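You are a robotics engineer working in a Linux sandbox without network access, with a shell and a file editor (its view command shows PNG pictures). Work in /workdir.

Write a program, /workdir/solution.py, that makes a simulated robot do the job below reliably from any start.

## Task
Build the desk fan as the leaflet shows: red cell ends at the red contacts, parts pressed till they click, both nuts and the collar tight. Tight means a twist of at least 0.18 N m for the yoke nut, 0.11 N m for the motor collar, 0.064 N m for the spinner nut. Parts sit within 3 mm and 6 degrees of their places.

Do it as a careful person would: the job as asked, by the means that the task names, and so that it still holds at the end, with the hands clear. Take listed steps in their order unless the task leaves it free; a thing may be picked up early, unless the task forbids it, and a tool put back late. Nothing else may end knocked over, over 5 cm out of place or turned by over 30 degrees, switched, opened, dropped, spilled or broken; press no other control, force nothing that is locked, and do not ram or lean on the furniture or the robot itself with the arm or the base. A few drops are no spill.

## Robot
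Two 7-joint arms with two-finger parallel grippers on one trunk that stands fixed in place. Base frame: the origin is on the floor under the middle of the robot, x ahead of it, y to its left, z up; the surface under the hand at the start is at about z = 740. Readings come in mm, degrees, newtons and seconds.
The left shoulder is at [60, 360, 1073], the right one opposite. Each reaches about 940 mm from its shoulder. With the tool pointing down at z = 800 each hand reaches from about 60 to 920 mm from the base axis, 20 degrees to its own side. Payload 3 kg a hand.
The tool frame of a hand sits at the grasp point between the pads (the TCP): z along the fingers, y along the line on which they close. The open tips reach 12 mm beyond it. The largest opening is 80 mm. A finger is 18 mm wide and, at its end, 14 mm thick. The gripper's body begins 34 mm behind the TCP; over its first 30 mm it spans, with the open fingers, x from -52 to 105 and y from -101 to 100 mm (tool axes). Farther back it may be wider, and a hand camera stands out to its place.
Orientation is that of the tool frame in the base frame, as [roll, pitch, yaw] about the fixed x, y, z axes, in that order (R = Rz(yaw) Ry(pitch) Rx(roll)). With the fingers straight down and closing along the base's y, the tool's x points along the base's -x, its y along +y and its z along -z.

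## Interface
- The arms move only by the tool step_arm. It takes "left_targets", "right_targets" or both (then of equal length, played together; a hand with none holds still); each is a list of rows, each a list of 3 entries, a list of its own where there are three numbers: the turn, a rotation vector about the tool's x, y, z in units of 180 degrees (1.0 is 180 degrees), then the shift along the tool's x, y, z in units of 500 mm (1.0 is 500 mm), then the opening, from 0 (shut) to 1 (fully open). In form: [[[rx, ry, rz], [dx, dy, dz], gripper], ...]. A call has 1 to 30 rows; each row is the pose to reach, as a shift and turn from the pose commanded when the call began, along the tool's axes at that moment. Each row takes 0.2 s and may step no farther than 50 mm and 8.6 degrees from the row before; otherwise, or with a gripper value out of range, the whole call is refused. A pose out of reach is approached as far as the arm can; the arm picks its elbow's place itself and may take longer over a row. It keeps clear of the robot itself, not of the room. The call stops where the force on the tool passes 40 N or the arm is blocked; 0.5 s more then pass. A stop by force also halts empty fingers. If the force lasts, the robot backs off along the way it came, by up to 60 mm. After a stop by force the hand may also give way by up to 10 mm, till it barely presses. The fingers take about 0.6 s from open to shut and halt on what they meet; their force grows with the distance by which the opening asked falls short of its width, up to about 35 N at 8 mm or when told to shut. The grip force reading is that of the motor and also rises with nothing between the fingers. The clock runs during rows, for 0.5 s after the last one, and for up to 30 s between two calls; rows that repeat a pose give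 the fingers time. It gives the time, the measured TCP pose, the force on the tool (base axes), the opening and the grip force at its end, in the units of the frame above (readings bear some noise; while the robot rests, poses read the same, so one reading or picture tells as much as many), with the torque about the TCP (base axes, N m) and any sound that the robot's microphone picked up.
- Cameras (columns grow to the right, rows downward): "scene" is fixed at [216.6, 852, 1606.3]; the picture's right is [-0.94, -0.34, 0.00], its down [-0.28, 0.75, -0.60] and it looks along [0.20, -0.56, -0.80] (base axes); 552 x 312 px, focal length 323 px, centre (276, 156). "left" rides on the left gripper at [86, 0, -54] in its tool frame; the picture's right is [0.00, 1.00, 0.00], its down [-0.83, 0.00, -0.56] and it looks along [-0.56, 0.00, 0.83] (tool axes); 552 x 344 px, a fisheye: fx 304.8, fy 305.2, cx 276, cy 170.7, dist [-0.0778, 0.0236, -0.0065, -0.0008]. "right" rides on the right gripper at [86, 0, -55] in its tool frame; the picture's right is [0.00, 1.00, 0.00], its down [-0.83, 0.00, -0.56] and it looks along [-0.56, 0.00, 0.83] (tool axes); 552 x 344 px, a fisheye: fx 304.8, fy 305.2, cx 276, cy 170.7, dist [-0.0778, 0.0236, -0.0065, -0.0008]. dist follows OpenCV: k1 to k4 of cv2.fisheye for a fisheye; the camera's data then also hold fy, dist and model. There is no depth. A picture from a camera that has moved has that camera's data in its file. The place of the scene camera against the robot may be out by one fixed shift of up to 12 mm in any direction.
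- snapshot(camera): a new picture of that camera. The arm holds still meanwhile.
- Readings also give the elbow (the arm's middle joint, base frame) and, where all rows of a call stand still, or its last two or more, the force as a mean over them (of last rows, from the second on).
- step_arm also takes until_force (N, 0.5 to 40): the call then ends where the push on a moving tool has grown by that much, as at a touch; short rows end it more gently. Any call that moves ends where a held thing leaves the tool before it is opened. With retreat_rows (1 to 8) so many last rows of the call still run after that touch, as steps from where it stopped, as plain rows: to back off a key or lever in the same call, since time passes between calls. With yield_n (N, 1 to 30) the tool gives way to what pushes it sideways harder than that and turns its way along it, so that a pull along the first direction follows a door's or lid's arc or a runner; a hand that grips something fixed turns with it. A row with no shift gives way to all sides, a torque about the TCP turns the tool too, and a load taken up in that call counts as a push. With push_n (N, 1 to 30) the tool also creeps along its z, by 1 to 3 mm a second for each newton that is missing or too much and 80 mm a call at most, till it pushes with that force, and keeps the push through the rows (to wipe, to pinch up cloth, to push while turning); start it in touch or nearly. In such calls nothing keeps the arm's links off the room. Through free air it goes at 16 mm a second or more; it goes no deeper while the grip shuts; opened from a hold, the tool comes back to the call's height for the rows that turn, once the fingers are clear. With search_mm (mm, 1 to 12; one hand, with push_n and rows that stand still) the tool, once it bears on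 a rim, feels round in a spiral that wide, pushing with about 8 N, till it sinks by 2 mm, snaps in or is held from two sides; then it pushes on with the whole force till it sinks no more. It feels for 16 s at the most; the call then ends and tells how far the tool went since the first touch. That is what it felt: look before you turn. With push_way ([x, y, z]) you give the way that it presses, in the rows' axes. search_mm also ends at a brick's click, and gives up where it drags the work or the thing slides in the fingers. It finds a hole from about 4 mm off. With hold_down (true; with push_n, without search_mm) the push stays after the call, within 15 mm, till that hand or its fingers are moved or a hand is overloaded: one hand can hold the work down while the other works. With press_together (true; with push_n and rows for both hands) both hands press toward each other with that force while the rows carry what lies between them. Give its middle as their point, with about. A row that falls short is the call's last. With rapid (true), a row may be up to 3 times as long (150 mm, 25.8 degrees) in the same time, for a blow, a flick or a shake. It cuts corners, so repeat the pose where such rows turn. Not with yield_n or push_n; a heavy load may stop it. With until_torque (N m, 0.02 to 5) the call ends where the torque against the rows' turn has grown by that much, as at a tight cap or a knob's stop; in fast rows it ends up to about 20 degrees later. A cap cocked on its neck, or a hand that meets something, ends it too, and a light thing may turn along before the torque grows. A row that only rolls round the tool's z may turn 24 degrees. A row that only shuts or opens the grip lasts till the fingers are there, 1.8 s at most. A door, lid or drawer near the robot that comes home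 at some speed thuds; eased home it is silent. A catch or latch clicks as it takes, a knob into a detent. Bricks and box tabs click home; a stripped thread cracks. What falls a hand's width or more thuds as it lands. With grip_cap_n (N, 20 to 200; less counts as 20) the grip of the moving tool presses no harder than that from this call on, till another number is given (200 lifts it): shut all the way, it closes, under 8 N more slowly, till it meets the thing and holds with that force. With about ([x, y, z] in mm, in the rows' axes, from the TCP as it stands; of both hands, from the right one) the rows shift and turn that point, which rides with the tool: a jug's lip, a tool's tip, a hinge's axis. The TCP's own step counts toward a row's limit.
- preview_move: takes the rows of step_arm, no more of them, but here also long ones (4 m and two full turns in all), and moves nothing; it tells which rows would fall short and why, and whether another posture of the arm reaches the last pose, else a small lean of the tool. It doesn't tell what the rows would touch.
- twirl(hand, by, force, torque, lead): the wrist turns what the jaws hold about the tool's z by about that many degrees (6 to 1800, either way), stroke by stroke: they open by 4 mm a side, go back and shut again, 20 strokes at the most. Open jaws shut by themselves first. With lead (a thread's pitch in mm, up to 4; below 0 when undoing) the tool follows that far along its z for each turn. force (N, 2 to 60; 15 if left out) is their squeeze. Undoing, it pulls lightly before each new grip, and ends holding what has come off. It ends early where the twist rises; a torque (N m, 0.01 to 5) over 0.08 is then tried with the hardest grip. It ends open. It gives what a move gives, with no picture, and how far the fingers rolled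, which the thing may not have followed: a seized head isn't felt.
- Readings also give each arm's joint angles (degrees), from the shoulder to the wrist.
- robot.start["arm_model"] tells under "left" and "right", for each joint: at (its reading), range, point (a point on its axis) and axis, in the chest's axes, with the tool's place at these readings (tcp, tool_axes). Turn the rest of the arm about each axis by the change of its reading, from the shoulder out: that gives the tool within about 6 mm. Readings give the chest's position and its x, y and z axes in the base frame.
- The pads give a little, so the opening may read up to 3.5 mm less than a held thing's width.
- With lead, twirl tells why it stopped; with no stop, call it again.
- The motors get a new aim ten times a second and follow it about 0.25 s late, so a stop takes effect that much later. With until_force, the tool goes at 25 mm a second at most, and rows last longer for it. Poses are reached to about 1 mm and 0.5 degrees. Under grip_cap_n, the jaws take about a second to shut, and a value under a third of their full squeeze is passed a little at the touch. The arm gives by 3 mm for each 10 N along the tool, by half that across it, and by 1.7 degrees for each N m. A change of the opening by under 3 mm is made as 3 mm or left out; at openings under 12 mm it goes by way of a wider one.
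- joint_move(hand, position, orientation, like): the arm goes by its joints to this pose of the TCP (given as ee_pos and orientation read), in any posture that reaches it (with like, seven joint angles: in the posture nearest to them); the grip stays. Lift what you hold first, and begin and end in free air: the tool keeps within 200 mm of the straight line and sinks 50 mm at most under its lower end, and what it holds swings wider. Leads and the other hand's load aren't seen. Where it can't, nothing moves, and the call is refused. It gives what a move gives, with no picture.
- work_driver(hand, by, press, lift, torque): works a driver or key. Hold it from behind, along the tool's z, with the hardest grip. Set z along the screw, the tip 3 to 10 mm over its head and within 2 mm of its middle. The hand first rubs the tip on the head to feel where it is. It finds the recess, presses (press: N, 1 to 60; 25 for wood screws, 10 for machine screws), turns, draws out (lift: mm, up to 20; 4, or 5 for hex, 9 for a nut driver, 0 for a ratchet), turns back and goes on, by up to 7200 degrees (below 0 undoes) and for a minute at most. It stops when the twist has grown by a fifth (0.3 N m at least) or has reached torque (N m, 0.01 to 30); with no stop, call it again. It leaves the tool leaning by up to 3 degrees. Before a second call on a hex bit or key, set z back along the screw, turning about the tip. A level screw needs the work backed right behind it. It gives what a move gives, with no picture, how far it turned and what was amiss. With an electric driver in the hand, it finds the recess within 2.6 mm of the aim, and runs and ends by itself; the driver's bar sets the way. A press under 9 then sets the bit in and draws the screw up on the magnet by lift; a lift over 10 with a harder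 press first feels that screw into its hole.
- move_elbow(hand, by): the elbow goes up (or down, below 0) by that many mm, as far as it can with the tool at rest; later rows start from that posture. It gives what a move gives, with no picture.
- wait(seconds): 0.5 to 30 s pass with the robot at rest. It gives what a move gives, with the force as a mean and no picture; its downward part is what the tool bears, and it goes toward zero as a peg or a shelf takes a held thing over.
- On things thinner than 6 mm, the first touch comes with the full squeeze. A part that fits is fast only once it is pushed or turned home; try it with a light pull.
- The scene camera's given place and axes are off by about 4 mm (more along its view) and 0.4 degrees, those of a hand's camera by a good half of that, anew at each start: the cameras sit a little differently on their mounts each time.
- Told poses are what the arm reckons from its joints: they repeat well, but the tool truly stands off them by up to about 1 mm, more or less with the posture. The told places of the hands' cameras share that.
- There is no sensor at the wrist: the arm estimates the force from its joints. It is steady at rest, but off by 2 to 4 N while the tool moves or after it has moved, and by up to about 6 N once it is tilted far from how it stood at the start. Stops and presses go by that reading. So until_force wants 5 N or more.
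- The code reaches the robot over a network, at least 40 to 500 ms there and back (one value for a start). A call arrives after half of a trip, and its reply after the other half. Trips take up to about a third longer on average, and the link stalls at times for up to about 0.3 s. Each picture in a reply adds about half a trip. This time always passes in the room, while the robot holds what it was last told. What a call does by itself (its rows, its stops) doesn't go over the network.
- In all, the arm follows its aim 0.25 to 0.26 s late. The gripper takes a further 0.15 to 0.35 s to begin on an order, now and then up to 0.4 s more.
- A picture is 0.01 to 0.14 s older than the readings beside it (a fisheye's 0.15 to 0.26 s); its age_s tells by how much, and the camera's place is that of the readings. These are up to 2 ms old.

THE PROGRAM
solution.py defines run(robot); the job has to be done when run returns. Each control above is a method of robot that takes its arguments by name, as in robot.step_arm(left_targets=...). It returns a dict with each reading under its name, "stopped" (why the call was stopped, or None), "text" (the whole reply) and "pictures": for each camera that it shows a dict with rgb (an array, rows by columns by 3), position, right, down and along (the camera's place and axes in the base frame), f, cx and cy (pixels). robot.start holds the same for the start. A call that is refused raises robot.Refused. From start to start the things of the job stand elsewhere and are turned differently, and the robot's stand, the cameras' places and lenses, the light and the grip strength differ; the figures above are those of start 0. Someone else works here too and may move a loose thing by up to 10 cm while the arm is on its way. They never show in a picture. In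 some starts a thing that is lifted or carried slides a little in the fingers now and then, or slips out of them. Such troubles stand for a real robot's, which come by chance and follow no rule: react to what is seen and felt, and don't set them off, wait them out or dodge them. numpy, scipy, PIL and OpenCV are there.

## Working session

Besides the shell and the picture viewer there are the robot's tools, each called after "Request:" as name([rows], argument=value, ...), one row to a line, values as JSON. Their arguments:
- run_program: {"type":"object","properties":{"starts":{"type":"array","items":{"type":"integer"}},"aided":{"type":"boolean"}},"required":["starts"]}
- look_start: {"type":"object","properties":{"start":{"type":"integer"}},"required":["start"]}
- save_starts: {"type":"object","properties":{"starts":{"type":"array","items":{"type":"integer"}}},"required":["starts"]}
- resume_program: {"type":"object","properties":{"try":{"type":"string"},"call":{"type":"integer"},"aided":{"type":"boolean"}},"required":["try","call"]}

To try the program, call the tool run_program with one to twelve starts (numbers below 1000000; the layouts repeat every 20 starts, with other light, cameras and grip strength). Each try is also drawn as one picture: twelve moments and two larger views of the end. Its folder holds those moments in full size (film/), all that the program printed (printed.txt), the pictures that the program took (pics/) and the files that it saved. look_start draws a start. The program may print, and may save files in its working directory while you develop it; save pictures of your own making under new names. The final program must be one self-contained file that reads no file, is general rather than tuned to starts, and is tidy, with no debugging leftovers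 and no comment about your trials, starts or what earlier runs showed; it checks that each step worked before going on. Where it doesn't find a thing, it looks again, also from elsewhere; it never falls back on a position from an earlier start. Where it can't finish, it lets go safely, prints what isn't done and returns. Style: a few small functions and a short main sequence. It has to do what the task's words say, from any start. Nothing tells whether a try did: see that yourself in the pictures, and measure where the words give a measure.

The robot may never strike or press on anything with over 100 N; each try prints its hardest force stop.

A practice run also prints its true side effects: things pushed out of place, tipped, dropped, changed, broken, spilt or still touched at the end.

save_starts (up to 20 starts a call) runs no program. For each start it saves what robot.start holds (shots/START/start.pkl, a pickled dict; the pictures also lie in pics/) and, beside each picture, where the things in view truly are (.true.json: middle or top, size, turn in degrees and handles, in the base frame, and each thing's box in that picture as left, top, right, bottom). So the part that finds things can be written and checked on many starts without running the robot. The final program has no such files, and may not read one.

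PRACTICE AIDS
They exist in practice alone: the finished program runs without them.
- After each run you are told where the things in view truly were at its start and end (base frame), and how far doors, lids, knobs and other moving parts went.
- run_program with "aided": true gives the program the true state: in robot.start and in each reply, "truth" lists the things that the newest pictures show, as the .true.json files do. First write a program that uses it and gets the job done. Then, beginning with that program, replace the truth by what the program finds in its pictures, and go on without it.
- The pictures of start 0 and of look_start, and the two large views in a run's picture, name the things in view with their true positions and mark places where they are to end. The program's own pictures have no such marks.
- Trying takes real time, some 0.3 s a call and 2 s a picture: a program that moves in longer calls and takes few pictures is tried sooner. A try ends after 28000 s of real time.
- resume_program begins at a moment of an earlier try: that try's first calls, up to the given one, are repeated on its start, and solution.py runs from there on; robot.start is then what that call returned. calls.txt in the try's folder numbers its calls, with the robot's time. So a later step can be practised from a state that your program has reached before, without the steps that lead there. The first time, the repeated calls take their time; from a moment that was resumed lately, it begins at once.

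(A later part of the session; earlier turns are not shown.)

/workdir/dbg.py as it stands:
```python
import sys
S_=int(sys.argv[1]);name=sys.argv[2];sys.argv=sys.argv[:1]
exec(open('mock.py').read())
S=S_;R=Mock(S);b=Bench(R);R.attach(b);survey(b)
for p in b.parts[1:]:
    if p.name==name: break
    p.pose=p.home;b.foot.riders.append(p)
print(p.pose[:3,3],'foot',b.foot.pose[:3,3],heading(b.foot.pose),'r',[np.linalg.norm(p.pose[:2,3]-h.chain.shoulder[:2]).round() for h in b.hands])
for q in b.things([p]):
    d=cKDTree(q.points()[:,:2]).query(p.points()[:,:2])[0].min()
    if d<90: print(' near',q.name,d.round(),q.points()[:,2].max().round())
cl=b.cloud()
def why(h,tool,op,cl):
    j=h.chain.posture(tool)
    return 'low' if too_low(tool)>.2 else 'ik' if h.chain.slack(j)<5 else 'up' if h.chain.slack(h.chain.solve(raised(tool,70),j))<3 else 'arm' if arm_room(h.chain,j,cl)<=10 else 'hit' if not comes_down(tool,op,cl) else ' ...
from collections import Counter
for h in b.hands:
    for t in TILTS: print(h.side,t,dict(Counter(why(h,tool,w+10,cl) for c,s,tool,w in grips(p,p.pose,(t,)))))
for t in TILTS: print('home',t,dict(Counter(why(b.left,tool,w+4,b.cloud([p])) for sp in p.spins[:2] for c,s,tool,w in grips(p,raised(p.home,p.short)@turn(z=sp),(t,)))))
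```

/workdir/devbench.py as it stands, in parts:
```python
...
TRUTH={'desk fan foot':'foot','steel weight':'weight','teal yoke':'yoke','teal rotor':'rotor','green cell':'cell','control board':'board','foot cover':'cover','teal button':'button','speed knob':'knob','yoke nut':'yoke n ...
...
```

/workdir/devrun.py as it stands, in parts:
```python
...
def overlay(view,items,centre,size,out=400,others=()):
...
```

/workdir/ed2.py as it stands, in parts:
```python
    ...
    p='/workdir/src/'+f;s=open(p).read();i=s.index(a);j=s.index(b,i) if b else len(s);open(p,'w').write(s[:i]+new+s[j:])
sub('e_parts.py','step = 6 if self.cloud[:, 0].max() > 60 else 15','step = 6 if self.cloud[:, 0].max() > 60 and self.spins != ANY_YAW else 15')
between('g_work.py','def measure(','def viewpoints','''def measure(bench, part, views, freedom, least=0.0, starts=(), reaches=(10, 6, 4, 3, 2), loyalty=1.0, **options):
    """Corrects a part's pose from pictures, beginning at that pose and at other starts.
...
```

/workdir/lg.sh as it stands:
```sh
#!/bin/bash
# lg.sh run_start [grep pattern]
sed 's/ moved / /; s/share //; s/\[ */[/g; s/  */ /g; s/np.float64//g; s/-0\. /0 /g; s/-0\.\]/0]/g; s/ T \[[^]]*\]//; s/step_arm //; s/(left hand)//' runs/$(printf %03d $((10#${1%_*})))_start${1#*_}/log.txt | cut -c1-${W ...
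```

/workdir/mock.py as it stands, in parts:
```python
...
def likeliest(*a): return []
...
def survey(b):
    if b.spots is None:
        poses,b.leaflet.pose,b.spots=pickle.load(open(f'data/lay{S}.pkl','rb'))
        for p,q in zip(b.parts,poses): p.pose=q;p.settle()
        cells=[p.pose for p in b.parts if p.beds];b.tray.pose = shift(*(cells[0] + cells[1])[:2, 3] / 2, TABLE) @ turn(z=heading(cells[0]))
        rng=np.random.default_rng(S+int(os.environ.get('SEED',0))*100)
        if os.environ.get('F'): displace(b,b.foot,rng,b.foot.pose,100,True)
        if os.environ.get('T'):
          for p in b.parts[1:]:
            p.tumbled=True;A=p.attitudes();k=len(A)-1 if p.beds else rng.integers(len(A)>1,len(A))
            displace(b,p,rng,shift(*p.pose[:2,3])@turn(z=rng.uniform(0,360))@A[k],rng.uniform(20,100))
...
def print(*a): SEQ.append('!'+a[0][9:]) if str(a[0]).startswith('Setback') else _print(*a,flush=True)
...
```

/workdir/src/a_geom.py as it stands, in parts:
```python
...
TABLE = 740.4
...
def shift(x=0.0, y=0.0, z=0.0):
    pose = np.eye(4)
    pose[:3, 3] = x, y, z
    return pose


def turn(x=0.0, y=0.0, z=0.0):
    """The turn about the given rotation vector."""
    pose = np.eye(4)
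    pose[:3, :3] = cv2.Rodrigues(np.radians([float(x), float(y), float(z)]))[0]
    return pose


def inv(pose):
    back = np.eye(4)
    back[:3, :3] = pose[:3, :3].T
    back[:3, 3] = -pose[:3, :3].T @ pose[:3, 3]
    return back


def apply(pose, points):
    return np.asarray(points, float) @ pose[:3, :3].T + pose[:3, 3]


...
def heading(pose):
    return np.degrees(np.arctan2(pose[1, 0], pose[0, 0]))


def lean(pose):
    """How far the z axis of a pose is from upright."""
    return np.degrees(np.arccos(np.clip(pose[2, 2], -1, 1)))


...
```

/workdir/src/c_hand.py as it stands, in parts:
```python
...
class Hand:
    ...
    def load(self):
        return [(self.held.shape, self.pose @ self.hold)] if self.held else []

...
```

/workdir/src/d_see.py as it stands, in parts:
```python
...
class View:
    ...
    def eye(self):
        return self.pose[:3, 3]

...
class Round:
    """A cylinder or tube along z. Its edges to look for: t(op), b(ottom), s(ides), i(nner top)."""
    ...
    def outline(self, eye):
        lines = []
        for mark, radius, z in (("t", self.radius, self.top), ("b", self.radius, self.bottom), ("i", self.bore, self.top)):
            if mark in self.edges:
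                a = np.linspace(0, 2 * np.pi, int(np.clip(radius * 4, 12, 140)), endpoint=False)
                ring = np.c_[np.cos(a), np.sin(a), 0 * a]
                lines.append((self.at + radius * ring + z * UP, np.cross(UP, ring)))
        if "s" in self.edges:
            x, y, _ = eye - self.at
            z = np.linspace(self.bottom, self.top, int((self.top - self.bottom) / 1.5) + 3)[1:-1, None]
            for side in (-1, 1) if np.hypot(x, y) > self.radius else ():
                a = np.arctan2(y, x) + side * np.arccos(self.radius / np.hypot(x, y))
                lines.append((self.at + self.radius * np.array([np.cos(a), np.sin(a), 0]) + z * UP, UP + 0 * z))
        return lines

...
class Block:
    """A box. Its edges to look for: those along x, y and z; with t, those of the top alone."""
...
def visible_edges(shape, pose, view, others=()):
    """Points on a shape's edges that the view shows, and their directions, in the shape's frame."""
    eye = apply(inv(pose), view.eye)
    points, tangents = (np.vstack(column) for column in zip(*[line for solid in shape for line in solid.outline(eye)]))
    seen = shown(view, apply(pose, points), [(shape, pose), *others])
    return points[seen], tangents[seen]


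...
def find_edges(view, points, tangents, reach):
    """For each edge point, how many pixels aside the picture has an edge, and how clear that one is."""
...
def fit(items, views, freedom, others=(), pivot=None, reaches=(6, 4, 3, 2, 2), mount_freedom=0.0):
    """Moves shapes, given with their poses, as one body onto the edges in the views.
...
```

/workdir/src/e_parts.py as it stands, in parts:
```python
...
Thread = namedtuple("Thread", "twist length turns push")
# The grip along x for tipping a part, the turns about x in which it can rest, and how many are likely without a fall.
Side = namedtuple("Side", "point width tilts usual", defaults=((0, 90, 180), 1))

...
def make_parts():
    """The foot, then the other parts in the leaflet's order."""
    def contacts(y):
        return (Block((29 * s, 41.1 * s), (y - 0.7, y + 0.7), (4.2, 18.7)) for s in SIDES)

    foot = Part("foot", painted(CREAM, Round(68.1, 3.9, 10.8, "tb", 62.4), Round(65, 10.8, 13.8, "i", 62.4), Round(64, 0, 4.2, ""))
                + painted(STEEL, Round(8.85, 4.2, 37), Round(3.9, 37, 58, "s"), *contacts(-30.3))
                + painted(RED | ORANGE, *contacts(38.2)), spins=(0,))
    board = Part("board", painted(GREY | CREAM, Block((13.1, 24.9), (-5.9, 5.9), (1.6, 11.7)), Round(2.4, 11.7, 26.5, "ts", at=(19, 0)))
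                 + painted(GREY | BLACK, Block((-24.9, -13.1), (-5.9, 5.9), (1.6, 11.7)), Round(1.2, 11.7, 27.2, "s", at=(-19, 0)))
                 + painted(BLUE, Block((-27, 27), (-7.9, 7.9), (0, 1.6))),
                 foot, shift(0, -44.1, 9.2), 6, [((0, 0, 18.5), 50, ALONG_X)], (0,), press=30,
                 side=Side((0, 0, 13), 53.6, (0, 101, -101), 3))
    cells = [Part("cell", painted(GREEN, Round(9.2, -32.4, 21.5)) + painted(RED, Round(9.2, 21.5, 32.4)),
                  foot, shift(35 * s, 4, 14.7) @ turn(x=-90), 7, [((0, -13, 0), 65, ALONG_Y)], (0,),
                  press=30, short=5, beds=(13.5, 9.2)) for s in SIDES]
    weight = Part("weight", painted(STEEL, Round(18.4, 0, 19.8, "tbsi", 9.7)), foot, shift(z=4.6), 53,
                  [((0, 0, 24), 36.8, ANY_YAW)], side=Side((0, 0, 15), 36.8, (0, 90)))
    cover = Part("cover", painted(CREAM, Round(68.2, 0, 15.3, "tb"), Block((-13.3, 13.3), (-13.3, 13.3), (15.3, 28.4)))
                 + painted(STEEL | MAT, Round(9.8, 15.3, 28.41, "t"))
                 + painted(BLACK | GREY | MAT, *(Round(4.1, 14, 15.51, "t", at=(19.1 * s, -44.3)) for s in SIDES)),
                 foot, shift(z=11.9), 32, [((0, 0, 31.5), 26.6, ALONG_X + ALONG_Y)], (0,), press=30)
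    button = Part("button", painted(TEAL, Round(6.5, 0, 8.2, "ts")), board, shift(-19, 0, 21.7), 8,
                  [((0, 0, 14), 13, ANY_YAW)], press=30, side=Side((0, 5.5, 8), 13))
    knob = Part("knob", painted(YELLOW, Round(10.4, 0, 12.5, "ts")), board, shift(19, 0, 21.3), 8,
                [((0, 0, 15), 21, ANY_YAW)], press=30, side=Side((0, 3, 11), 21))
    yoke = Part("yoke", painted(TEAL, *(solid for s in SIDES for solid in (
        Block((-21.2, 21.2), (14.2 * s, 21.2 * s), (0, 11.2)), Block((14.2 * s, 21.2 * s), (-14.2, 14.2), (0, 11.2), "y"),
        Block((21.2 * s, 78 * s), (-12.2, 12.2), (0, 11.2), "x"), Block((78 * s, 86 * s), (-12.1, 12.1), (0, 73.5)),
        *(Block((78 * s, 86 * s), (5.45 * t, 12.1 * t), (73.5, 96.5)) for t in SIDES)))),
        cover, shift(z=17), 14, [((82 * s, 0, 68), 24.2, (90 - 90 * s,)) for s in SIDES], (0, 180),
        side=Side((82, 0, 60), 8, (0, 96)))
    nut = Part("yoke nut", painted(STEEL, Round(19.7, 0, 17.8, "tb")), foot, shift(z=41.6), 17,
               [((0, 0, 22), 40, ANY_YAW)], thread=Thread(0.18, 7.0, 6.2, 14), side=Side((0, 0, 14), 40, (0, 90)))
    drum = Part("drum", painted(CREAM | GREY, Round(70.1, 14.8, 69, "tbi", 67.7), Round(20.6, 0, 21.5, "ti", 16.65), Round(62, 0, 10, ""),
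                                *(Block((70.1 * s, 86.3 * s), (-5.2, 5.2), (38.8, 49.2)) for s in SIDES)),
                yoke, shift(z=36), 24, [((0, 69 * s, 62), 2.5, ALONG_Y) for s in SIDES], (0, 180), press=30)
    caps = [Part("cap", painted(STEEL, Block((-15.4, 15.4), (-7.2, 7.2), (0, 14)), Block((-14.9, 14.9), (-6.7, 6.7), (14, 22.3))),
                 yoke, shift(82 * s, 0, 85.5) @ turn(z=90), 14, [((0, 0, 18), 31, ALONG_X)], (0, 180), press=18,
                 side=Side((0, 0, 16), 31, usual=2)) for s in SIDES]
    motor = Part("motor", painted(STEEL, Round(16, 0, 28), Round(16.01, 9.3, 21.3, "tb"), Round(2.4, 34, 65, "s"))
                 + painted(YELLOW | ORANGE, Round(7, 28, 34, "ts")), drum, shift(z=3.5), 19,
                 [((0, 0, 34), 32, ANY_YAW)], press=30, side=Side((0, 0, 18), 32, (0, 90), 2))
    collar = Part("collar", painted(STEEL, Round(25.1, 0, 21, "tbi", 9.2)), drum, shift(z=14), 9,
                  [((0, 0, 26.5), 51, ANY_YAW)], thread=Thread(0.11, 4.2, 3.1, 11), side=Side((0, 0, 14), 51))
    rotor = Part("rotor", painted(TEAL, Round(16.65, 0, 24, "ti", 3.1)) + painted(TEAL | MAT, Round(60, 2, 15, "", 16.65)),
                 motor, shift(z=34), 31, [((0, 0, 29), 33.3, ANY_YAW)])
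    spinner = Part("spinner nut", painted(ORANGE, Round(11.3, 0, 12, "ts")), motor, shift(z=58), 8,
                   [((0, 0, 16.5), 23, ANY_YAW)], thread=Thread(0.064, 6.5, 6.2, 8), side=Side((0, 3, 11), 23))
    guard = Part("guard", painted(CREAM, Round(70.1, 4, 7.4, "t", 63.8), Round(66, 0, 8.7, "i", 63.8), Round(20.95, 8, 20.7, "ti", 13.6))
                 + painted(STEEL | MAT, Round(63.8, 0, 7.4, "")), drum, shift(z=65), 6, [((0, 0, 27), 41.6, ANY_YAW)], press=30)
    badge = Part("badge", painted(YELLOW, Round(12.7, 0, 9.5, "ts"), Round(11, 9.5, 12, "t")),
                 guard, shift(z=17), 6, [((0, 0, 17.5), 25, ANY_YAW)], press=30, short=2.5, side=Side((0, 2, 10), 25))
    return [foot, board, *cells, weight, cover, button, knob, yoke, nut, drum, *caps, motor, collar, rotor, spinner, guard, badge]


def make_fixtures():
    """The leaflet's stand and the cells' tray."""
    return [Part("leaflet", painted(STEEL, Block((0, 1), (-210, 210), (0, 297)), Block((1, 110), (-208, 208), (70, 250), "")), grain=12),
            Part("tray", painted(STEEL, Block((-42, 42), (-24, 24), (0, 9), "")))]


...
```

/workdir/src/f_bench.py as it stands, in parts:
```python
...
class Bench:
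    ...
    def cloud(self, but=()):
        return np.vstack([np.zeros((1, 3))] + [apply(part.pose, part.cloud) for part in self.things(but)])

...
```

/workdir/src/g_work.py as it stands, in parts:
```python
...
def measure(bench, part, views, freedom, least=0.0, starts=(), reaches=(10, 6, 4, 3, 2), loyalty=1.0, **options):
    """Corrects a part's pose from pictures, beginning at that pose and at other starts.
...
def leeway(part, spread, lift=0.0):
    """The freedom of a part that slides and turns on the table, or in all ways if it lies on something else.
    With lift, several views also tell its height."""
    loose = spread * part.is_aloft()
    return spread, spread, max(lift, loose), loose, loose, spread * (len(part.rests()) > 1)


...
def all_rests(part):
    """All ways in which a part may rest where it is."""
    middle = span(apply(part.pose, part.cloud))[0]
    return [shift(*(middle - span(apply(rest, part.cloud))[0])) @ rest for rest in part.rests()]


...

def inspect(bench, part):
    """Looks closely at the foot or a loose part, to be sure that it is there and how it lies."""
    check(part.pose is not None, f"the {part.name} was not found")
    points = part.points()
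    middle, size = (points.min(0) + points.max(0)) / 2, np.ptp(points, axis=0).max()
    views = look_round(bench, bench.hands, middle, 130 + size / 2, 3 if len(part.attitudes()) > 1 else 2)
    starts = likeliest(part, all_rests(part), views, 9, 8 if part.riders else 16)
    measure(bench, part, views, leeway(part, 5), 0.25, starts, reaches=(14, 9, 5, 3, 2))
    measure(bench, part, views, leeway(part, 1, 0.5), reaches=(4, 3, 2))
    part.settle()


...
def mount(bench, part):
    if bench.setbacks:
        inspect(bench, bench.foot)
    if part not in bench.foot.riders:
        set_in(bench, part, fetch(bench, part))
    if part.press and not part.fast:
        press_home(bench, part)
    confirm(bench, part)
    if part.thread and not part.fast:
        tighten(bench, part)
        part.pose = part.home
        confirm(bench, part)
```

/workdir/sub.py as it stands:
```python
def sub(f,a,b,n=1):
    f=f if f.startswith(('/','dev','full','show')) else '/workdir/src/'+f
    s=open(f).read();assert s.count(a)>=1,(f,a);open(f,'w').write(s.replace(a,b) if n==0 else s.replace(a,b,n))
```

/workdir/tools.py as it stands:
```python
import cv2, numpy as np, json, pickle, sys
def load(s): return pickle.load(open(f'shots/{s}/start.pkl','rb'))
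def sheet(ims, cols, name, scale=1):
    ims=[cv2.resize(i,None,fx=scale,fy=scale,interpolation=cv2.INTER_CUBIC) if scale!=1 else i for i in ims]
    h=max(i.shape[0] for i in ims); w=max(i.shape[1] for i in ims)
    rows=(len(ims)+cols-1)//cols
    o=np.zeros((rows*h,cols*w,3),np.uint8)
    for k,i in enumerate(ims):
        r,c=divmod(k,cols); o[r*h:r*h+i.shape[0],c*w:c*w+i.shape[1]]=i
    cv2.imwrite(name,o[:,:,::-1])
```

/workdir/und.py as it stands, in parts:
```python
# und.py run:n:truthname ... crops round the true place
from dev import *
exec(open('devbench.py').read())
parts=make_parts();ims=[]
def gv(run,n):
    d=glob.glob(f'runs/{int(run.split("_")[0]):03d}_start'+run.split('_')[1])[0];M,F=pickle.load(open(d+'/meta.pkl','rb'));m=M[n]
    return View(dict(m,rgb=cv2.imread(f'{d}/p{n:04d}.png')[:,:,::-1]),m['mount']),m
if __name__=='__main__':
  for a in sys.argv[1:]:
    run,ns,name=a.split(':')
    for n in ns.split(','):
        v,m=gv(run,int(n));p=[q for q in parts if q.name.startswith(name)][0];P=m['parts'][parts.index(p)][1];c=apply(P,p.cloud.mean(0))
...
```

View /workdir/v/a.png

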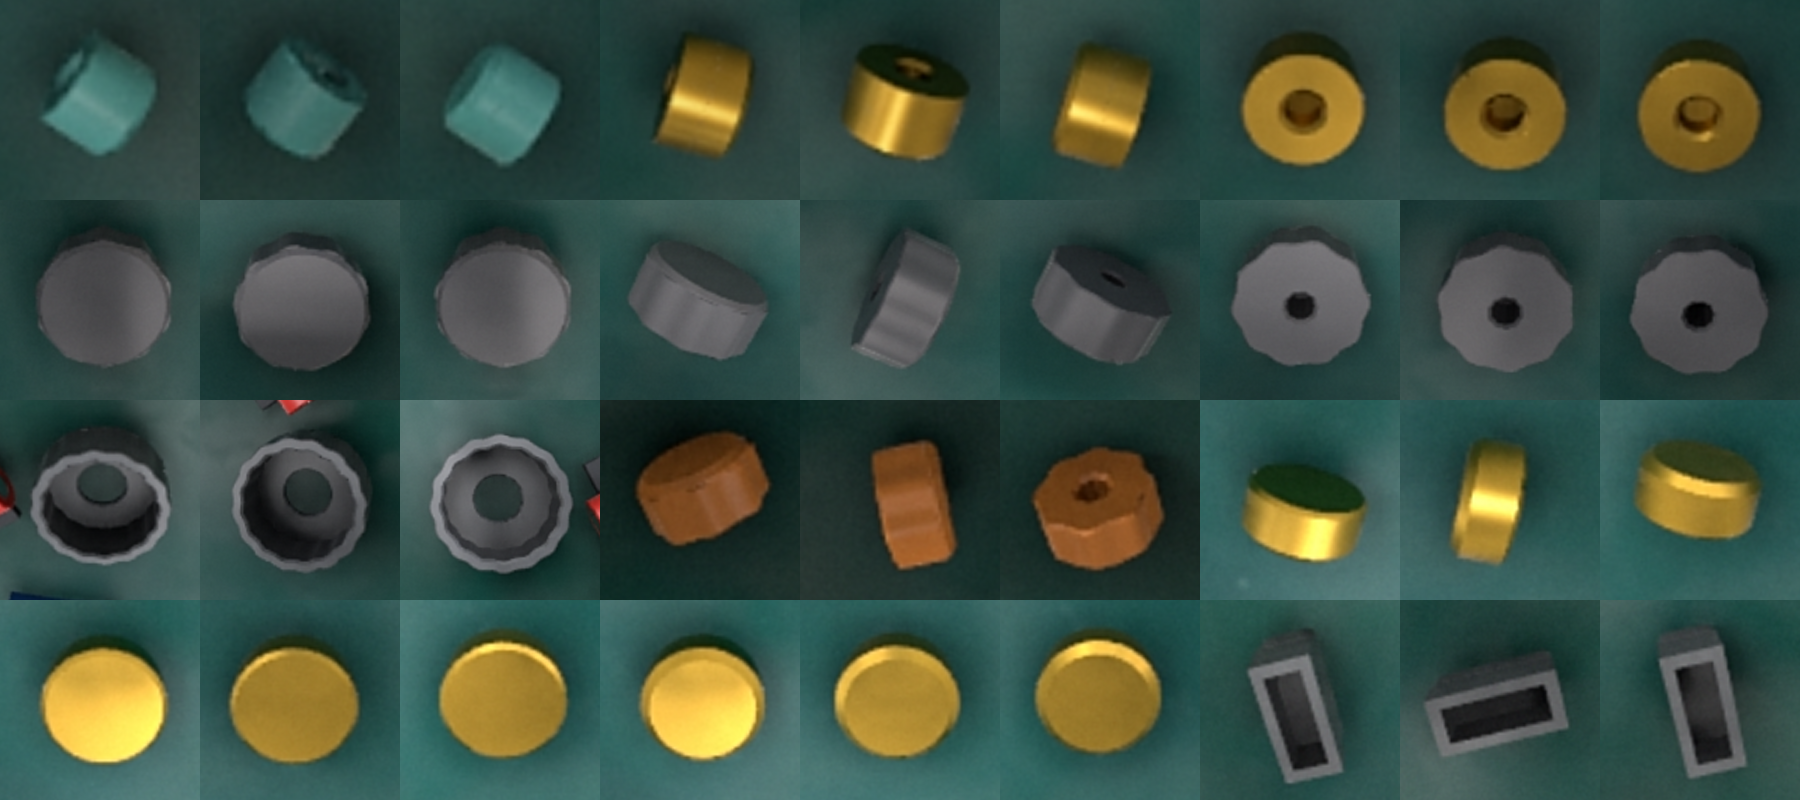

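```bash
cd /workdir; cp -r src old/src_ctx7; cat > p1.py <<'EOF'
from sub import sub
sub('e_parts.py','''# The grip along x for tipping a part, the turns about x in which it can rest, and how many are likely without a fall.
Side = namedtuple("Side", "point width tilts usual", defaults=((0, 90, 180), 1))''','''# For a part that can topple: the grip along x for tipping it, the rim that only one of its ends shows,
# the turns about x in which it can rest, and how many of these are likely without a fall.
Side = namedtuple("Side", "point width rim tilts usual", defaults=(None, (0, 90, 180), 1))''')
sub('e_parts.py','Side((0, 0, 13), 53.6, (0, 101, -101), 3)','Side((0, 0, 13), 53.6, None, (0, 101, -101), 3)')
sub('e_parts.py','Side((0, 0, 15), 36.8, (0, 90))','Side((0, 0, 15), 36.8, None, (0, 90))')
sub('e_parts.py','Side((0, 5.5, 8), 13)','Side((0, 5.5, 8), 13, ring(2.3))')
sub('e_parts.py','Side((0, 3, 11), 21)','Side((0, 3, 11), 21, ring(3.9))')
sub('e_parts.py','Side((82, 0, 60), 8, (0, 96))','Side((82, 0, 60), 8, None, (0, 96))')
sub('e_parts.py','Side((0, 0, 14), 40, (0, 90))','Side((0, 0, 14), 40, ring(4.3))')
sub('e_parts.py','Side((0, 0, 16), 31, usual=2)','Side((0, 0, 16), 31, Block((-12.2, 12.2), (-4.2, 4.2), (0, 0), "xy"), usual=2)')
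sub('e_parts.py','Side((0, 0, 18), 32, (0, 90), 2)','Side((0, 0, 18), 32, None, (0, 90), 2)')
sub('e_parts.py','Side((0, 0, 14), 51)','Side((0, 0, 14), 51, ring(21.6))')
sub('e_parts.py','Side((0, 3, 11), 23)','Side((0, 3, 11), 23, ring(3.2))')
sub('e_parts.py','Side((0, 2, 10), 25)','Side((0, 2, 10), 25, ring(10.9, 12))')
sub('e_parts.py','''    def contacts(y):''','''    def ring(radius, z=0):
        return Round(radius, z, z, "t")

    def contacts(y):''')
EOF
python3 p1.py; cat > tu.py <<'EOF'
from und import *
CASES='37_60:73,75,77:button:90 37_60:111,113,115:weight:90 37_61:103,105,107:knob:90 37_61:135,137,139:knob:90 37_61:155,157,159:knob:180 37_61:161,163,165:yoke_nut:0 37_61:183,185,187:yoke_nut:90 37_61:209,211,213:yoke_nut:180 37_62:75,77,79:collar:180 37_63:76,78,80:spinner:90 37_64:106,108,110:badge:90 37_64:132,134,136:badge:180 37_64:219,221,223:badge:0 37_65:82,84,86:cap:180'.split()
class B:
    def things(s,but=()): return []
def case(a):
    run,ns,name,t=a.split(':');name=name.replace('_',' ')
    vs,ms=zip(*[gv(run,int(n)) for n in ns.split(',')]);p=[q for q in parts if q.name.startswith(name)][0];P=ms[0]['parts'][parts.index(p)][1];c=apply(P,p.cloud.mean(0))
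    ts=[t for m in ms for t in m['truth'] if TRUTH.get(t['name'])==p.name]
    tr=min(ts,key=lambda t:np.linalg.norm(c-t['centre']));p.tumbled=True;p.pose=shift(tr['centre'][0]+2,tr['centre'][1]-2,TABLE)
    return p,list(vs),tr
if __name__=='__main__':
  for a in CASES:
    if sys.argv[1:] and not any(k in a for k in sys.argv[1:]): continue
    p,views,tr=case(a);b=B()
    starts = likeliest(p, all_rests(p), views, 9, 16)
    s1=measure(b, p, views, leeway(p, 5), 0, starts, reaches=(14, 9, 5, 3, 2))
    l1=lean(p.pose)
    ends=[p.pose,p.pose@shift(z=p.cloud[:,2].max())@turn(x=180)]
    ev=[fit([([p.side.rim],q)],views,(.3,.3,.3,0,0,0),[(p.shape,q)],reaches=(2,2))[1] for q in ends] if p.side.rim else [0]
    p.pose=ends[np.argmax(ev)]
    s2=measure(b, p, views, leeway(p, 1, 0.5), reaches=(4, 3, 2))
    c=apply(p.pose,(0,0,p.cloud[:,2].max()/2))
    print(a,f's1 {s1:.2f} lean {l1:.0f} rim',np.round(ev,2),f'lean {lean(p.pose):.0f} s2 {s2:.2f}',c-tr['centre'],tr['tilt'],tr['yaw'],round(heading(p.pose)))
    ims+=[overlay(v,[(p.shape,p.pose)]+([([p.side.rim],p.pose)] if p.side.rim else []),c,np.ptp(p.cloud,axis=0).max()*1.35+8,200) for v in views]
  sheet(ims,9,'v/a.png')
EOF
time python3 tu.py
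```

```text
37_60:73,75,77:button:90 s1 0.54 lean 90 rim [0.36 0.47] lean 90 s2 0.59 [-0.15  0.73  0.23] 90 30.0 -144
37_60:111,113,115:weight:90 s1 0.38 lean 90 rim [0] lean 90 s2 0.54 [-0.34  0.27 -1.55] 90 90.0 91
37_61:103,105,107:knob:90 s1 0.64 lean 90 rim [0.69 0.35] lean 90 s2 0.68 [0.58 0.37 0.1 ] 90 -149.0 -150
37_61:135,137,139:knob:90 s1 0.70 lean 90 rim [0.66 0.69] lean 90 s2 0.83 [ 0.63  0.31 -0.26] 90 104.0 105
37_61:155,157,159:knob:180 s1 0.70 lean 0 rim [0.5  0.53] lean 180 s2 0.65 [0.75 0.35 0.61] 180 -89.0 1
37_61:161,163,165:yoke_nut:0 s1 0.39 lean 180 rim [0.09 0.5 ] lean 0 s2 0.51 [ 0.77  0.76 -1.17] 0 86.0 0
37_61:183,185,187:yoke_nut:90 s1 0.45 lean 90 rim [0.14 0.81] lean 91 s2 0.62 [ 0.81  0.83 -1.81] 90 -90.0 -91
37_61:209,211,213:yoke_nut:180 s1 0.55 lean 0 rim [0.5  0.49] lean 0 s2 0.63 [ 1.45  0.36 -0.44] 180 -133.0 0
37_62:75,77,79:collar:180 s1 0.62 lean 180 rim [0.45 0.5 ] lean 0 s2 0.66 [ 0.23  0.67 -1.15] 180 -66.0 0Traceback (most recent call last):
  File "/workdir/tu.py", line 14, in <module>
    p,views,tr=case(a);b=B()
               ~~~~^^^
  File "/workdir/tu.py", line 9, in case
    tr=min(ts,key=lambda t:np.linalg.norm(c-t['centre']));p.tumbled=True;p.pose=shift(tr['centre'][0]+2,tr['centre'][1]-2,TABLE)
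ValueError: min() iterable argument is empty

real	0m3.928s
user	0m3.842s
sys	0m0.080s
```

```bash
cd /workdir; cat t10.py | head -30; sed -i "s/    tr=min(ts,/    ts=ts or [dict(centre=c,tilt=-1,yaw=0)];tr=min(ts,/" tu.py; python3 tu.py | tail -5
```

```text
def topple(b,part,frm,to):
    inspect(b,part);real=part.stage
    pose=part.pose;part.tumbled=True
    if frm==0: part.stage=lambda p:2
    leaning=[(20*r,part.rested(turn(x=to-r))) for r in (6,12,18,24)];rest=part.rested(turn(x=to))
    spots=[(15*k+abs(y)/10,shift(*s)@turn(z=heading(pose)+y)) for k,s in enumerate(b.free_spots(part,pose,())) for y in range(-180,180,30)]
    goals=[(a+c,s@t,s@rest) for a,s in spots for c,t in leaning]
    mv=next((m for h in b.hands for m in handiest(b.moves(h,part,pose,goals))),None)
    part.stage=real
    check(mv,'no topple')
    pick(b,part,mv);put_down(b,mv)
    pts=part.points();vs=look_round(b,b.hands,pts.mean(0),130+np.ptp(pts,axis=0).max()/2,3)
    log('TOPPLED',part.name,to,[v.n for v in vs]);truth(part.name)
def stand(b,part):
    for _ in range(5):
        inspect(b,part);log('STAGE',part.name,part.stage(part.pose));truth(part.name)
        if not part.stage(part.pose): return
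        mv=b.plan(part);check(mv,'no plan');pick(b,part,mv);put_down(b,mv)
def run(robot):
    b=begin(robot,None)
    import re
    m=re.search(r'start(\d+)',os.getcwd());k=int(m.group(1)) if m else int(b.left.pose[0,3]*10);log('k',k,os.getcwd())
    names=[('button','weight'),('knob','yoke nut'),('collar','yoke'),('spinner nut',),('badge',),('cap',)][k%6]
    try:
        insist(b,find_all);insist(b,calibrate,b.right,b.named('guard'));insist(b,calibrate,b.left,b.named('foot'))
        for p in b.parts[1:]: p.onto.pose
        for name in names:
            p=b.named(name)[0]
            p.onto=b.foot;p.seat=shift(z=70)
            try:
37_63:76,78,80:spinner:90 s1 0.60 lean 90 rim [0.58 0.71] lean 91 s2 0.55 [ 3.09 -0.08 -1.49] -1 0 -62
37_64:106,108,110:badge:90 s1 0.65 lean 90 rim [0.6  0.77] lean 89 s2 0.44 [-1.71 -2.25 -0.37] -1 0 -59
37_64:132,134,136:badge:180 s1 0.52 lean 180 rim [0.5  0.33] lean 180 s2 0.54 [-0.29 -0.76  0.13] 180 -34.0 -1
37_64:219,221,223:badge:0 s1 0.51 lean 180 rim [0.5  0.82] lean 0 s2 0.81 [-0.23 -0.75 -2.31] -1 0 -4
37_65:82,84,86:cap:180 s1 0.66 lean 180 rim [0.96 0.5 ] lean 180 s2 0.73 [-0.53 -0.21 -0.27] 180 139.0 49
```

View /workdir/v/a.png

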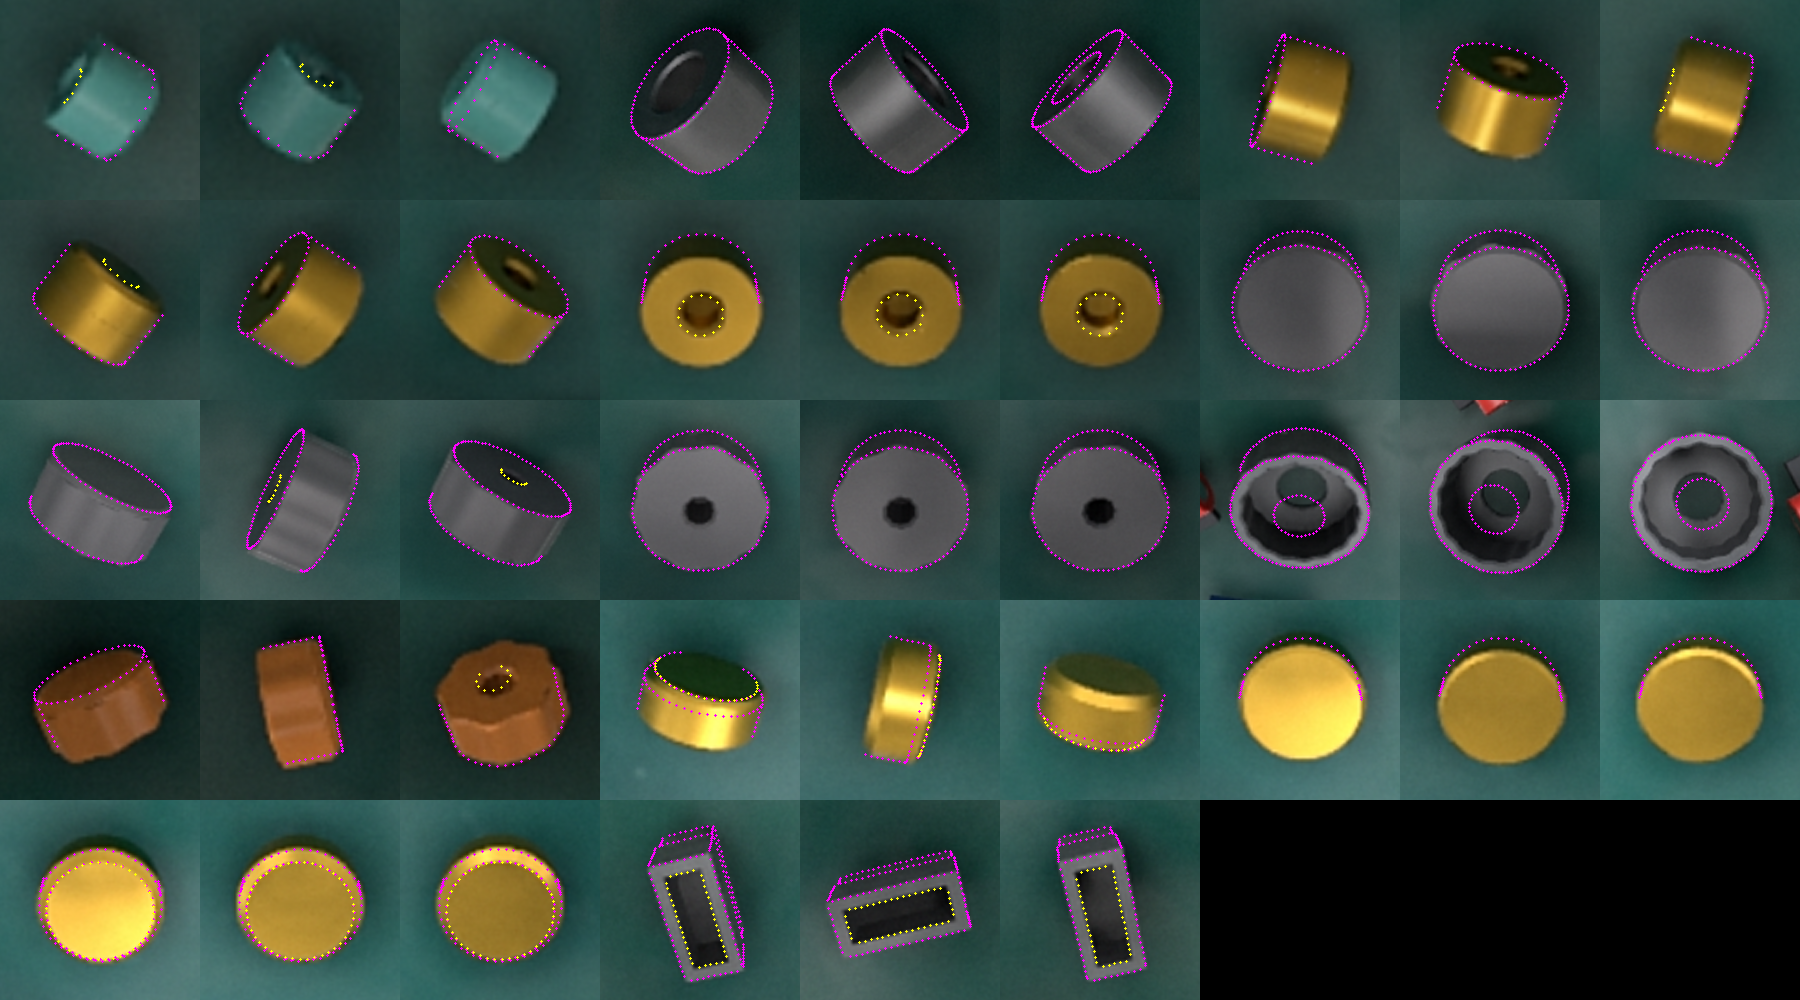

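```bash
cd /workdir; cat > p2.py <<'EOF'
from sub import sub
sub('d_see.py','''            if mark in self.edges:
''','''            if mark in self.edges or mark == "b" and "s" in self.edges and eye[2] < z:
''')
sub('g_work.py','''def inspect(bench, part):''','''def rim_clarity(part, pose, views):
    """How clearly the views show a part's rim at a pose. A middling value if none of them faces it."""
    clear = [np.full(6, 0.4)]
    for view in views:
        points, tangents = visible_edges([part.side.rim], pose, view, [(part.shape, pose)])
        sight = apply(inv(pose), view.eye) - points
        facing = np.abs(sight[:, 2]) > 0.3 * np.linalg.norm(sight, axis=1)
        if facing.any():
            clear.append(find_edges(view, apply(pose, points[facing]), tangents[facing] @ pose[:3, :3].T, 1.5)[1])
    return np.concatenate(clear).mean()


def inspect(bench, part):''')
sub('g_work.py','''reaches=(14, 9, 5, 3, 2))
    measure(bench, part, views, leeway(part, 1, 0.5), reaches=(4, 3, 2))
''','''reaches=(14, 9, 5, 3, 2))
    if part.tumbled and part.side and part.side.rim:
        ends = part.pose, part.pose @ shift(z=part.cloud[:, 2].max()) @ turn(y=180)
        part.pose = max(ends, key=lambda pose: rim_clarity(part, pose, views))
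    measure(bench, part, views, leeway(part, 1, 0.5), reaches=(4, 3, 2))
''')
sub('e_parts.py','ring(4.3)','ring(4.1)')
sub('e_parts.py','ring(21.6)','ring(22)')
sub('e_parts.py','ring(2.3)','ring(2.1)')
EOF
python3 p2.py
sed -i 's/    ev=\[fit.*/    ev=[rim_clarity(p,q,views) for q in ends] if p.side.rim else [0]/; s/@turn(x=180)\]/@turn(y=180)]/' tu.py; python3 tu.py
```

```text
37_60:73,75,77:button:90 s1 0.53 lean 90 rim [0.4  0.33] lean 90 s2 0.59 [-0.21  0.92  0.42] 90 30.0 -144
37_60:111,113,115:weight:90 s1 0.38 lean 90 rim [0] lean 90 s2 0.54 [-0.34  0.27 -1.55] 90 90.0 91
37_61:103,105,107:knob:90 s1 0.63 lean 90 rim [0.4  0.34] lean 90 s2 0.60 [0.54 0.41 0.24] 90 -149.0 -149
37_61:135,137,139:knob:90 s1 0.63 lean 90 rim [0.66 0.4 ] lean 90 s2 0.70 [0.15 0.29 0.33] 90 104.0 104
37_61:155,157,159:knob:180 s1 0.70 lean 0 rim [0.4  0.76] lean 180 s2 0.75 [ 0.8   0.35 -0.01] 180 -89.0 -179
37_61:161,163,165:yoke_nut:0 s1 0.39 lean 180 rim [0.07 0.4 ] lean 0 s2 0.50 [ 0.77  0.76 -1.17] 0 86.0 -180
37_61:183,185,187:yoke_nut:90 s1 0.45 lean 90 rim [0.2  0.67] lean 90 s2 0.59 [ 0.85  0.89 -1.3 ] 90 -90.0 89
37_61:209,211,213:yoke_nut:180 s1 0.55 lean 0 rim [0.4  0.75] lean 180 s2 0.61 [ 1.45  0.36 -0.44] 180 -133.0 180
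37_62:75,77,79:collar:180 s1 0.62 lean 180 rim [0.61 0.4 ] lean 180 s2 0.78 [ 0.25  0.75 -1.13] 180 -66.0 0
37_63:76,78,80:spinner:90 s1 0.53 lean 90 rim [0.23 0.77] lean 90 s2 0.49 [2.64 0.32 0.08] -1 0 118
37_64:106,108,110:badge:90 s1 0.62 lean 90 rim [0.58 0.73] lean 90 s2 0.33 [-1.52 -2.01 -0.21] -1 0 122
37_64:132,134,136:badge:180 s1 0.52 lean 0 rim [0.36 0.4 ] lean 180 s2 0.59 [-0.08 -0.67 -1.7 ] 180 -34.0 179
37_64:219,221,223:badge:0 s1 0.51 lean 0 rim [0.8 0.4] lean 0 s2 0.81 [-0.23 -0.74 -2.28] -1 0 0
37_65:82,84,86:cap:180 s1 0.66 lean 180 rim [0.98 0.4 ] lean 180 s2 0.73 [-0.53 -0.21 -0.27] 180 139.0 49
```

```bash
cd /workdir; cat > p3.py <<'EOF'
from sub import sub
sub('g_work.py','np.full(6, 0.4)','np.full(6, 0.47)')
sub('g_work.py','''    if bench.setbacks:
        inspect(bench, bench.foot)
''','''    if bench.setbacks:
        part.tumbled |= bench.setbacks > 2
        inspect(bench, bench.foot)
''')
EOF
python3 p3.py; (python3 dbg.py 15 cap > v/d15.txt &  python3 dbg.py 19 cap > v/d19.txt; wait); cat v/d15.txt v/d19.txt
```

```text
[726.64 -73.61 747.6 ] foot [456.79 132.55 740.4 ] 133.23766552587205 r [np.float64(795.0), np.float64(726.0)]
 near cap 90.0 755.0
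 near leaflet 24.0 998.0
left 0 {'arm': 2}
left 15 {'ik': 1, 'arm': 1}
left -15 {'arm': 1, 'ik': 1}
left 30 {'ik': 1, 'arm': 1}
left -30 {'arm': 1, 'ik': 1}
left 45 {'ik': 1, 'arm': 1}
right 0 {'arm': 2}
right 15 {'hit': 1, 'arm': 1}
right -15 {'arm': 1, 'hit': 1}
right 30 {'hit': 1, 'arm': 1}
right -30 {'arm': 1, 'hit': 1}
right 45 {'ik': 1, 'arm': 1}
home 0 {'ok': 4}
home 15 {'ok': 2, 'ik': 2}
home -15 {'ok': 4}
home 30 {'hit': 2, 'ik': 2}
home -30 {'ok': 2, 'hit': 2}
home 45 {'hit': 2, 'ik': 2}
[791.08 -92.6  747.6 ] foot [579.71 135.32 740.4 ] -154.21059385635021 r [np.float64(860.0), np.float64(779.0)]
 near leaflet 65.0 998.0
left 0 {'ik': 2}
left 15 {'ik': 2}
left -15 {'ik': 2}
left 30 {'ik': 1, 'arm': 1}
left -30 {'arm': 1, 'ik': 1}
left 45 {'ik': 1, 'arm': 1}
right 0 {'hit': 2}
right 15 {'ik': 1, 'hit': 1}
right -15 {'hit': 1, 'ik': 1}
right 30 {'ik': 1, 'hit': 1}
right -30 {'hit': 1, 'ik': 1}
right 45 {'ik': 1, 'hit': 1}
home 0 {'ok': 4}
home 15 {'ok': 4}
home -15 {'ok': 4}
home 30 {'hit': 2, 'ok': 2}
home -30 {'ok': 2, 'hit': 2}
home 45 {'hit': 4}
```

```bash
cd /workdir; cat > lay.py <<'EOF'
from dev import *
ims=[]
for S in map(int,sys.argv[1:]):
    poses,L,spots=pickle.load(open(f'data/lay{S}.pkl','rb'));parts=make_parts();fx=make_fixtures()
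    im=np.full((900,1300,3),255,np.uint8);px=lambda p:(int(800-p[1]),int(1000-p[0]))
    for p,q in list(zip(parts,poses))+[(fx[0],L)]:
        for u in apply(q,p.cloud):
            h=u[2]-740;cv2.circle(im,px(u),1,(int(min(255,h*2.5)),80,int(max(0,255-h*2.5))),-1)
        cv2.putText(im,p.name,px(q[:3,3]),0,.6,(0,0,0),1)
    for s in spots: cv2.circle(im,px(s),1,(0,200,0),-1)
    print(S,'leaflet',L[:3,3],heading(L),[(p.name,q[:2,3].round(),round(heading(q))) for p,q in zip(parts,poses) if p.name=='cap'])
    ims.append(cv2.resize(im,None,fx=.7,fy=.7,interpolation=cv2.INTER_AREA))
sheet(ims,2,'v/a.png')
EOF
python3 lay.py 15 19; ls runs | grep -E "start(15|19|35|39|55|59)$"; ls shots/15 shots/15/pics
```

```text
15 leaflet [600.  192.  740.4] -3.0000000000000004 [('cap', array([727., -74.]), -128), ('cap', array([ 601., -106.]), 4)]
19 leaflet [738.  202.  740.4] -1.5000000000000002 [('cap', array([791., -93.]), -101), ('cap', array([ 758., -310.]), 139)]
028_start55
028_start59
029_start55
030_start55
031_start55
032_start55
shots/15:
pics
start.pkl

shots/15/pics:
000_left.json
000_left.png
000_left.true.json
000_right.json
000_right.png
000_right.true.json
000_scene.json
000_scene.png
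000_scene.true.json
```

View /workdir/v/a.png

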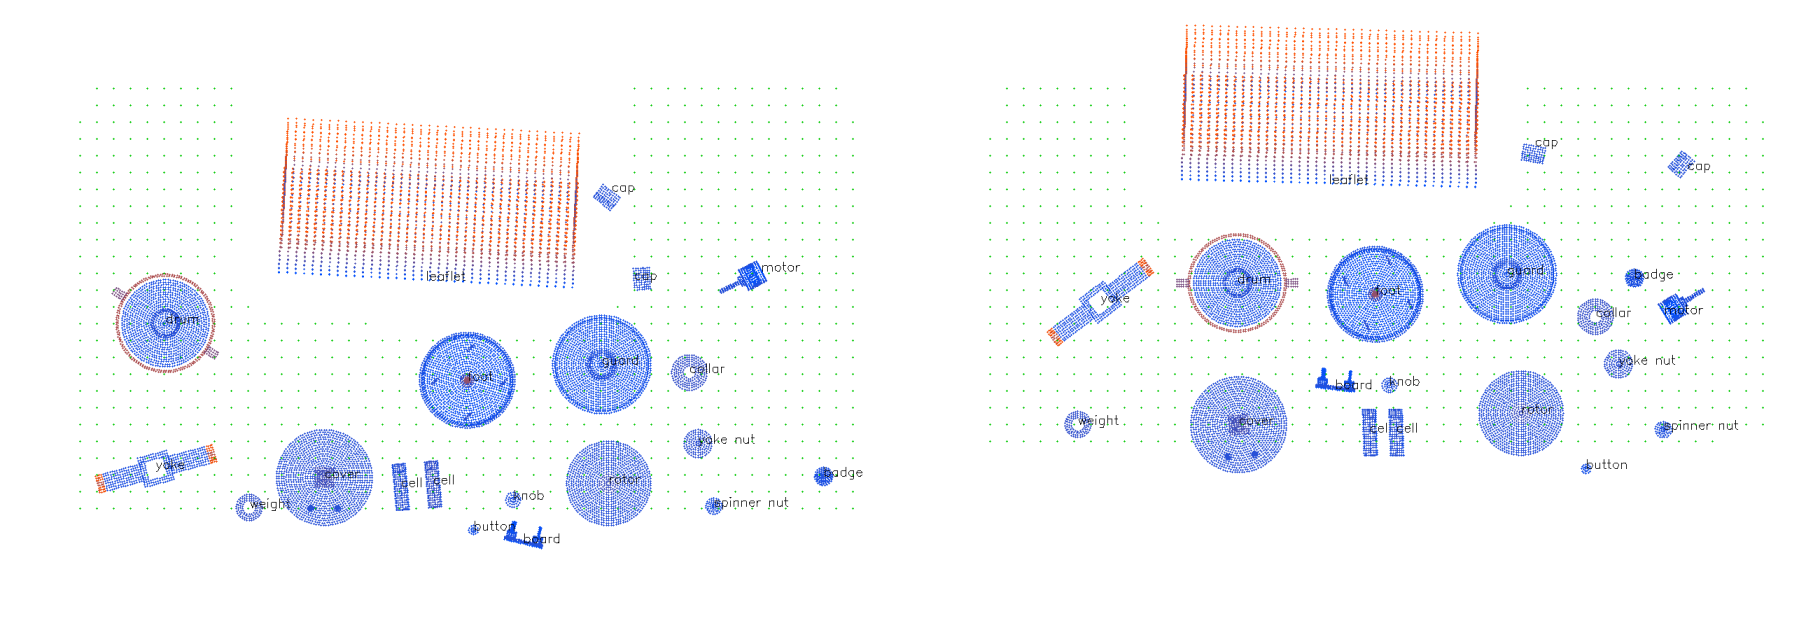

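```bash
cd /workdir; ./lg.sh 32_55 "pick|!!|state" | cut -c1-120 | head -60; grep -l "lay" *.py
```

```text
== state before board call 76 t 165.30
 pick board left tilt -30 47 [372. 31.9]
 fit pick 84 board 0.39 [-0.4 -0.1 0 ] [0. 0. 0.2] err [-0.9 0.9 -1.3] y0.2 tilt101
 fit pick 84 board 0.55 [0.3 -0.2 0.2] [0 0. -0.8] z+1.0 err [-0.6 0.5 -1.1] y-0.6 tilt101
 fit pick 89 board 0.24 [-2. 0. 0.] [0 0. -0.1] err [-2.6 0.6 -1.1] y-0.7 tilt101
 pick board left tilt 0 0 home
 fit pick 104 board 0.55 [-0.1 0.1 0 ] [0. 0 0.1] err [-0.3 0.2 -0.1] y-0.0
 fit pick 104 board 0.64 [0 -0.3 -0.5] [0. 0 -0.1] z+1.6 err [-0.4 -0.2 -0.6] y-0.2
 fit pick 109 board 0.44 [0.5 -0.3 0. ] [0 0 -0.3] err [0.2 -0.5 -1.6] y-0.5
== state before cell call 127 t 284.00
 pick cell left tilt 15 15 [514. 278.]
 fit pick 133 cell 0.68 [0. -0.1 0. ] [0 0. -0.1] err [-1. 0.4 -0.3] y-0.3 tilt8
 fit pick 133 cell 0.94 [0.1 0 -0.1] [0. 0 -0.1] z-4.0 err [-0.9 0.3 -0.5] y-0.4 tilt8
 fit pick 138 cell 0.89 [-0.1 0.2 0 ] [0 0. 0.2] err [0. 0.5 -0.5] y-0.2 tilt8
 pick cell left tilt 0 0 home
 fit pick 151 cell 0.71 [-0.1 -0.2 0 ] [0. 0 0.4] err [-0.8 0.1 -0.1] y0.0 tilt1
 fit pick 151 cell 0.93 [0.2 0 -0.1] [0 0. -0.3] z+0.8 err [-0.6 0.1 -0.2] y-0.3 tilt1
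 fit pick 156 cell 0.94 [0.2 -0.1 0. ] [0 0. -0.1] err [-0.4 0 -0.2] y-0.4 tilt1
== state before cell call 177 t 355.10
 pick cell left tilt 15 15 [514. 278.]
 fit pick 183 cell 0.69 [0.1 0.2 0 ] [0. 0. -0.1] err [-0.4 0.7 -0.3] y-0.5 tilt8
 fit pick 183 cell 0.70 [-0.2 0.3 0.7] [0 0. 0.] z-4.9 err [-0.6 1. 0.4] y-0.4 tilt8
 fit pick 188 cell 0.93 [-0.5 0.1 0. ] [0 0. 0.2] err [-1.1 1.1 0.4] y-0.2 tilt8
 pick cell left tilt 0 0 home
 fit pick 201 cell 0.83 [0. 0.1 0. ] [0 0. -0.1] err [-0.7 0.9 -0.1] y-0.1 tilt9
 fit pick 201 cell 0.92 [0.2 0 -0.4] [0 0. 0] z+1.1 err [-0.5 0.9 -0.5] y-0.1 tilt9
 fit pick 206 cell 0.94 [-0.8 -0.4 0. ] [0 0. 0] err [-0.3 0.4 -0.5] y-0.2 tilt9
== state before weight call 227 t 424.10
!! Setback: there is no way to grip the weight
== state before weight call 260 t 473.10
!! Setback: there is no way to grip the weight
== state before weight call 293 t 551.20
!! Setback: there is no way to grip the weight
== state before weight call 326 t 629.50
!! Setback: there is no way to grip the weight
== state before weight call 359 t 707.00
!! Setback: there is no way to grip the weight
== state before weight call 392 t 786.00
!! Setback: there is no way to grip the weight
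== state before weight call 425 t 864.70
!! Setback: there is no way to grip the weight
cal2.py
dev.py
devrun.py
ed1.py
ed2.py
lay.py
lib0.py
m2.py
mklay.py
mock.py
show.py
solution.py
surv.py
t1.py
t4.py
t5.py
t9.py
tu.py
und.py
```

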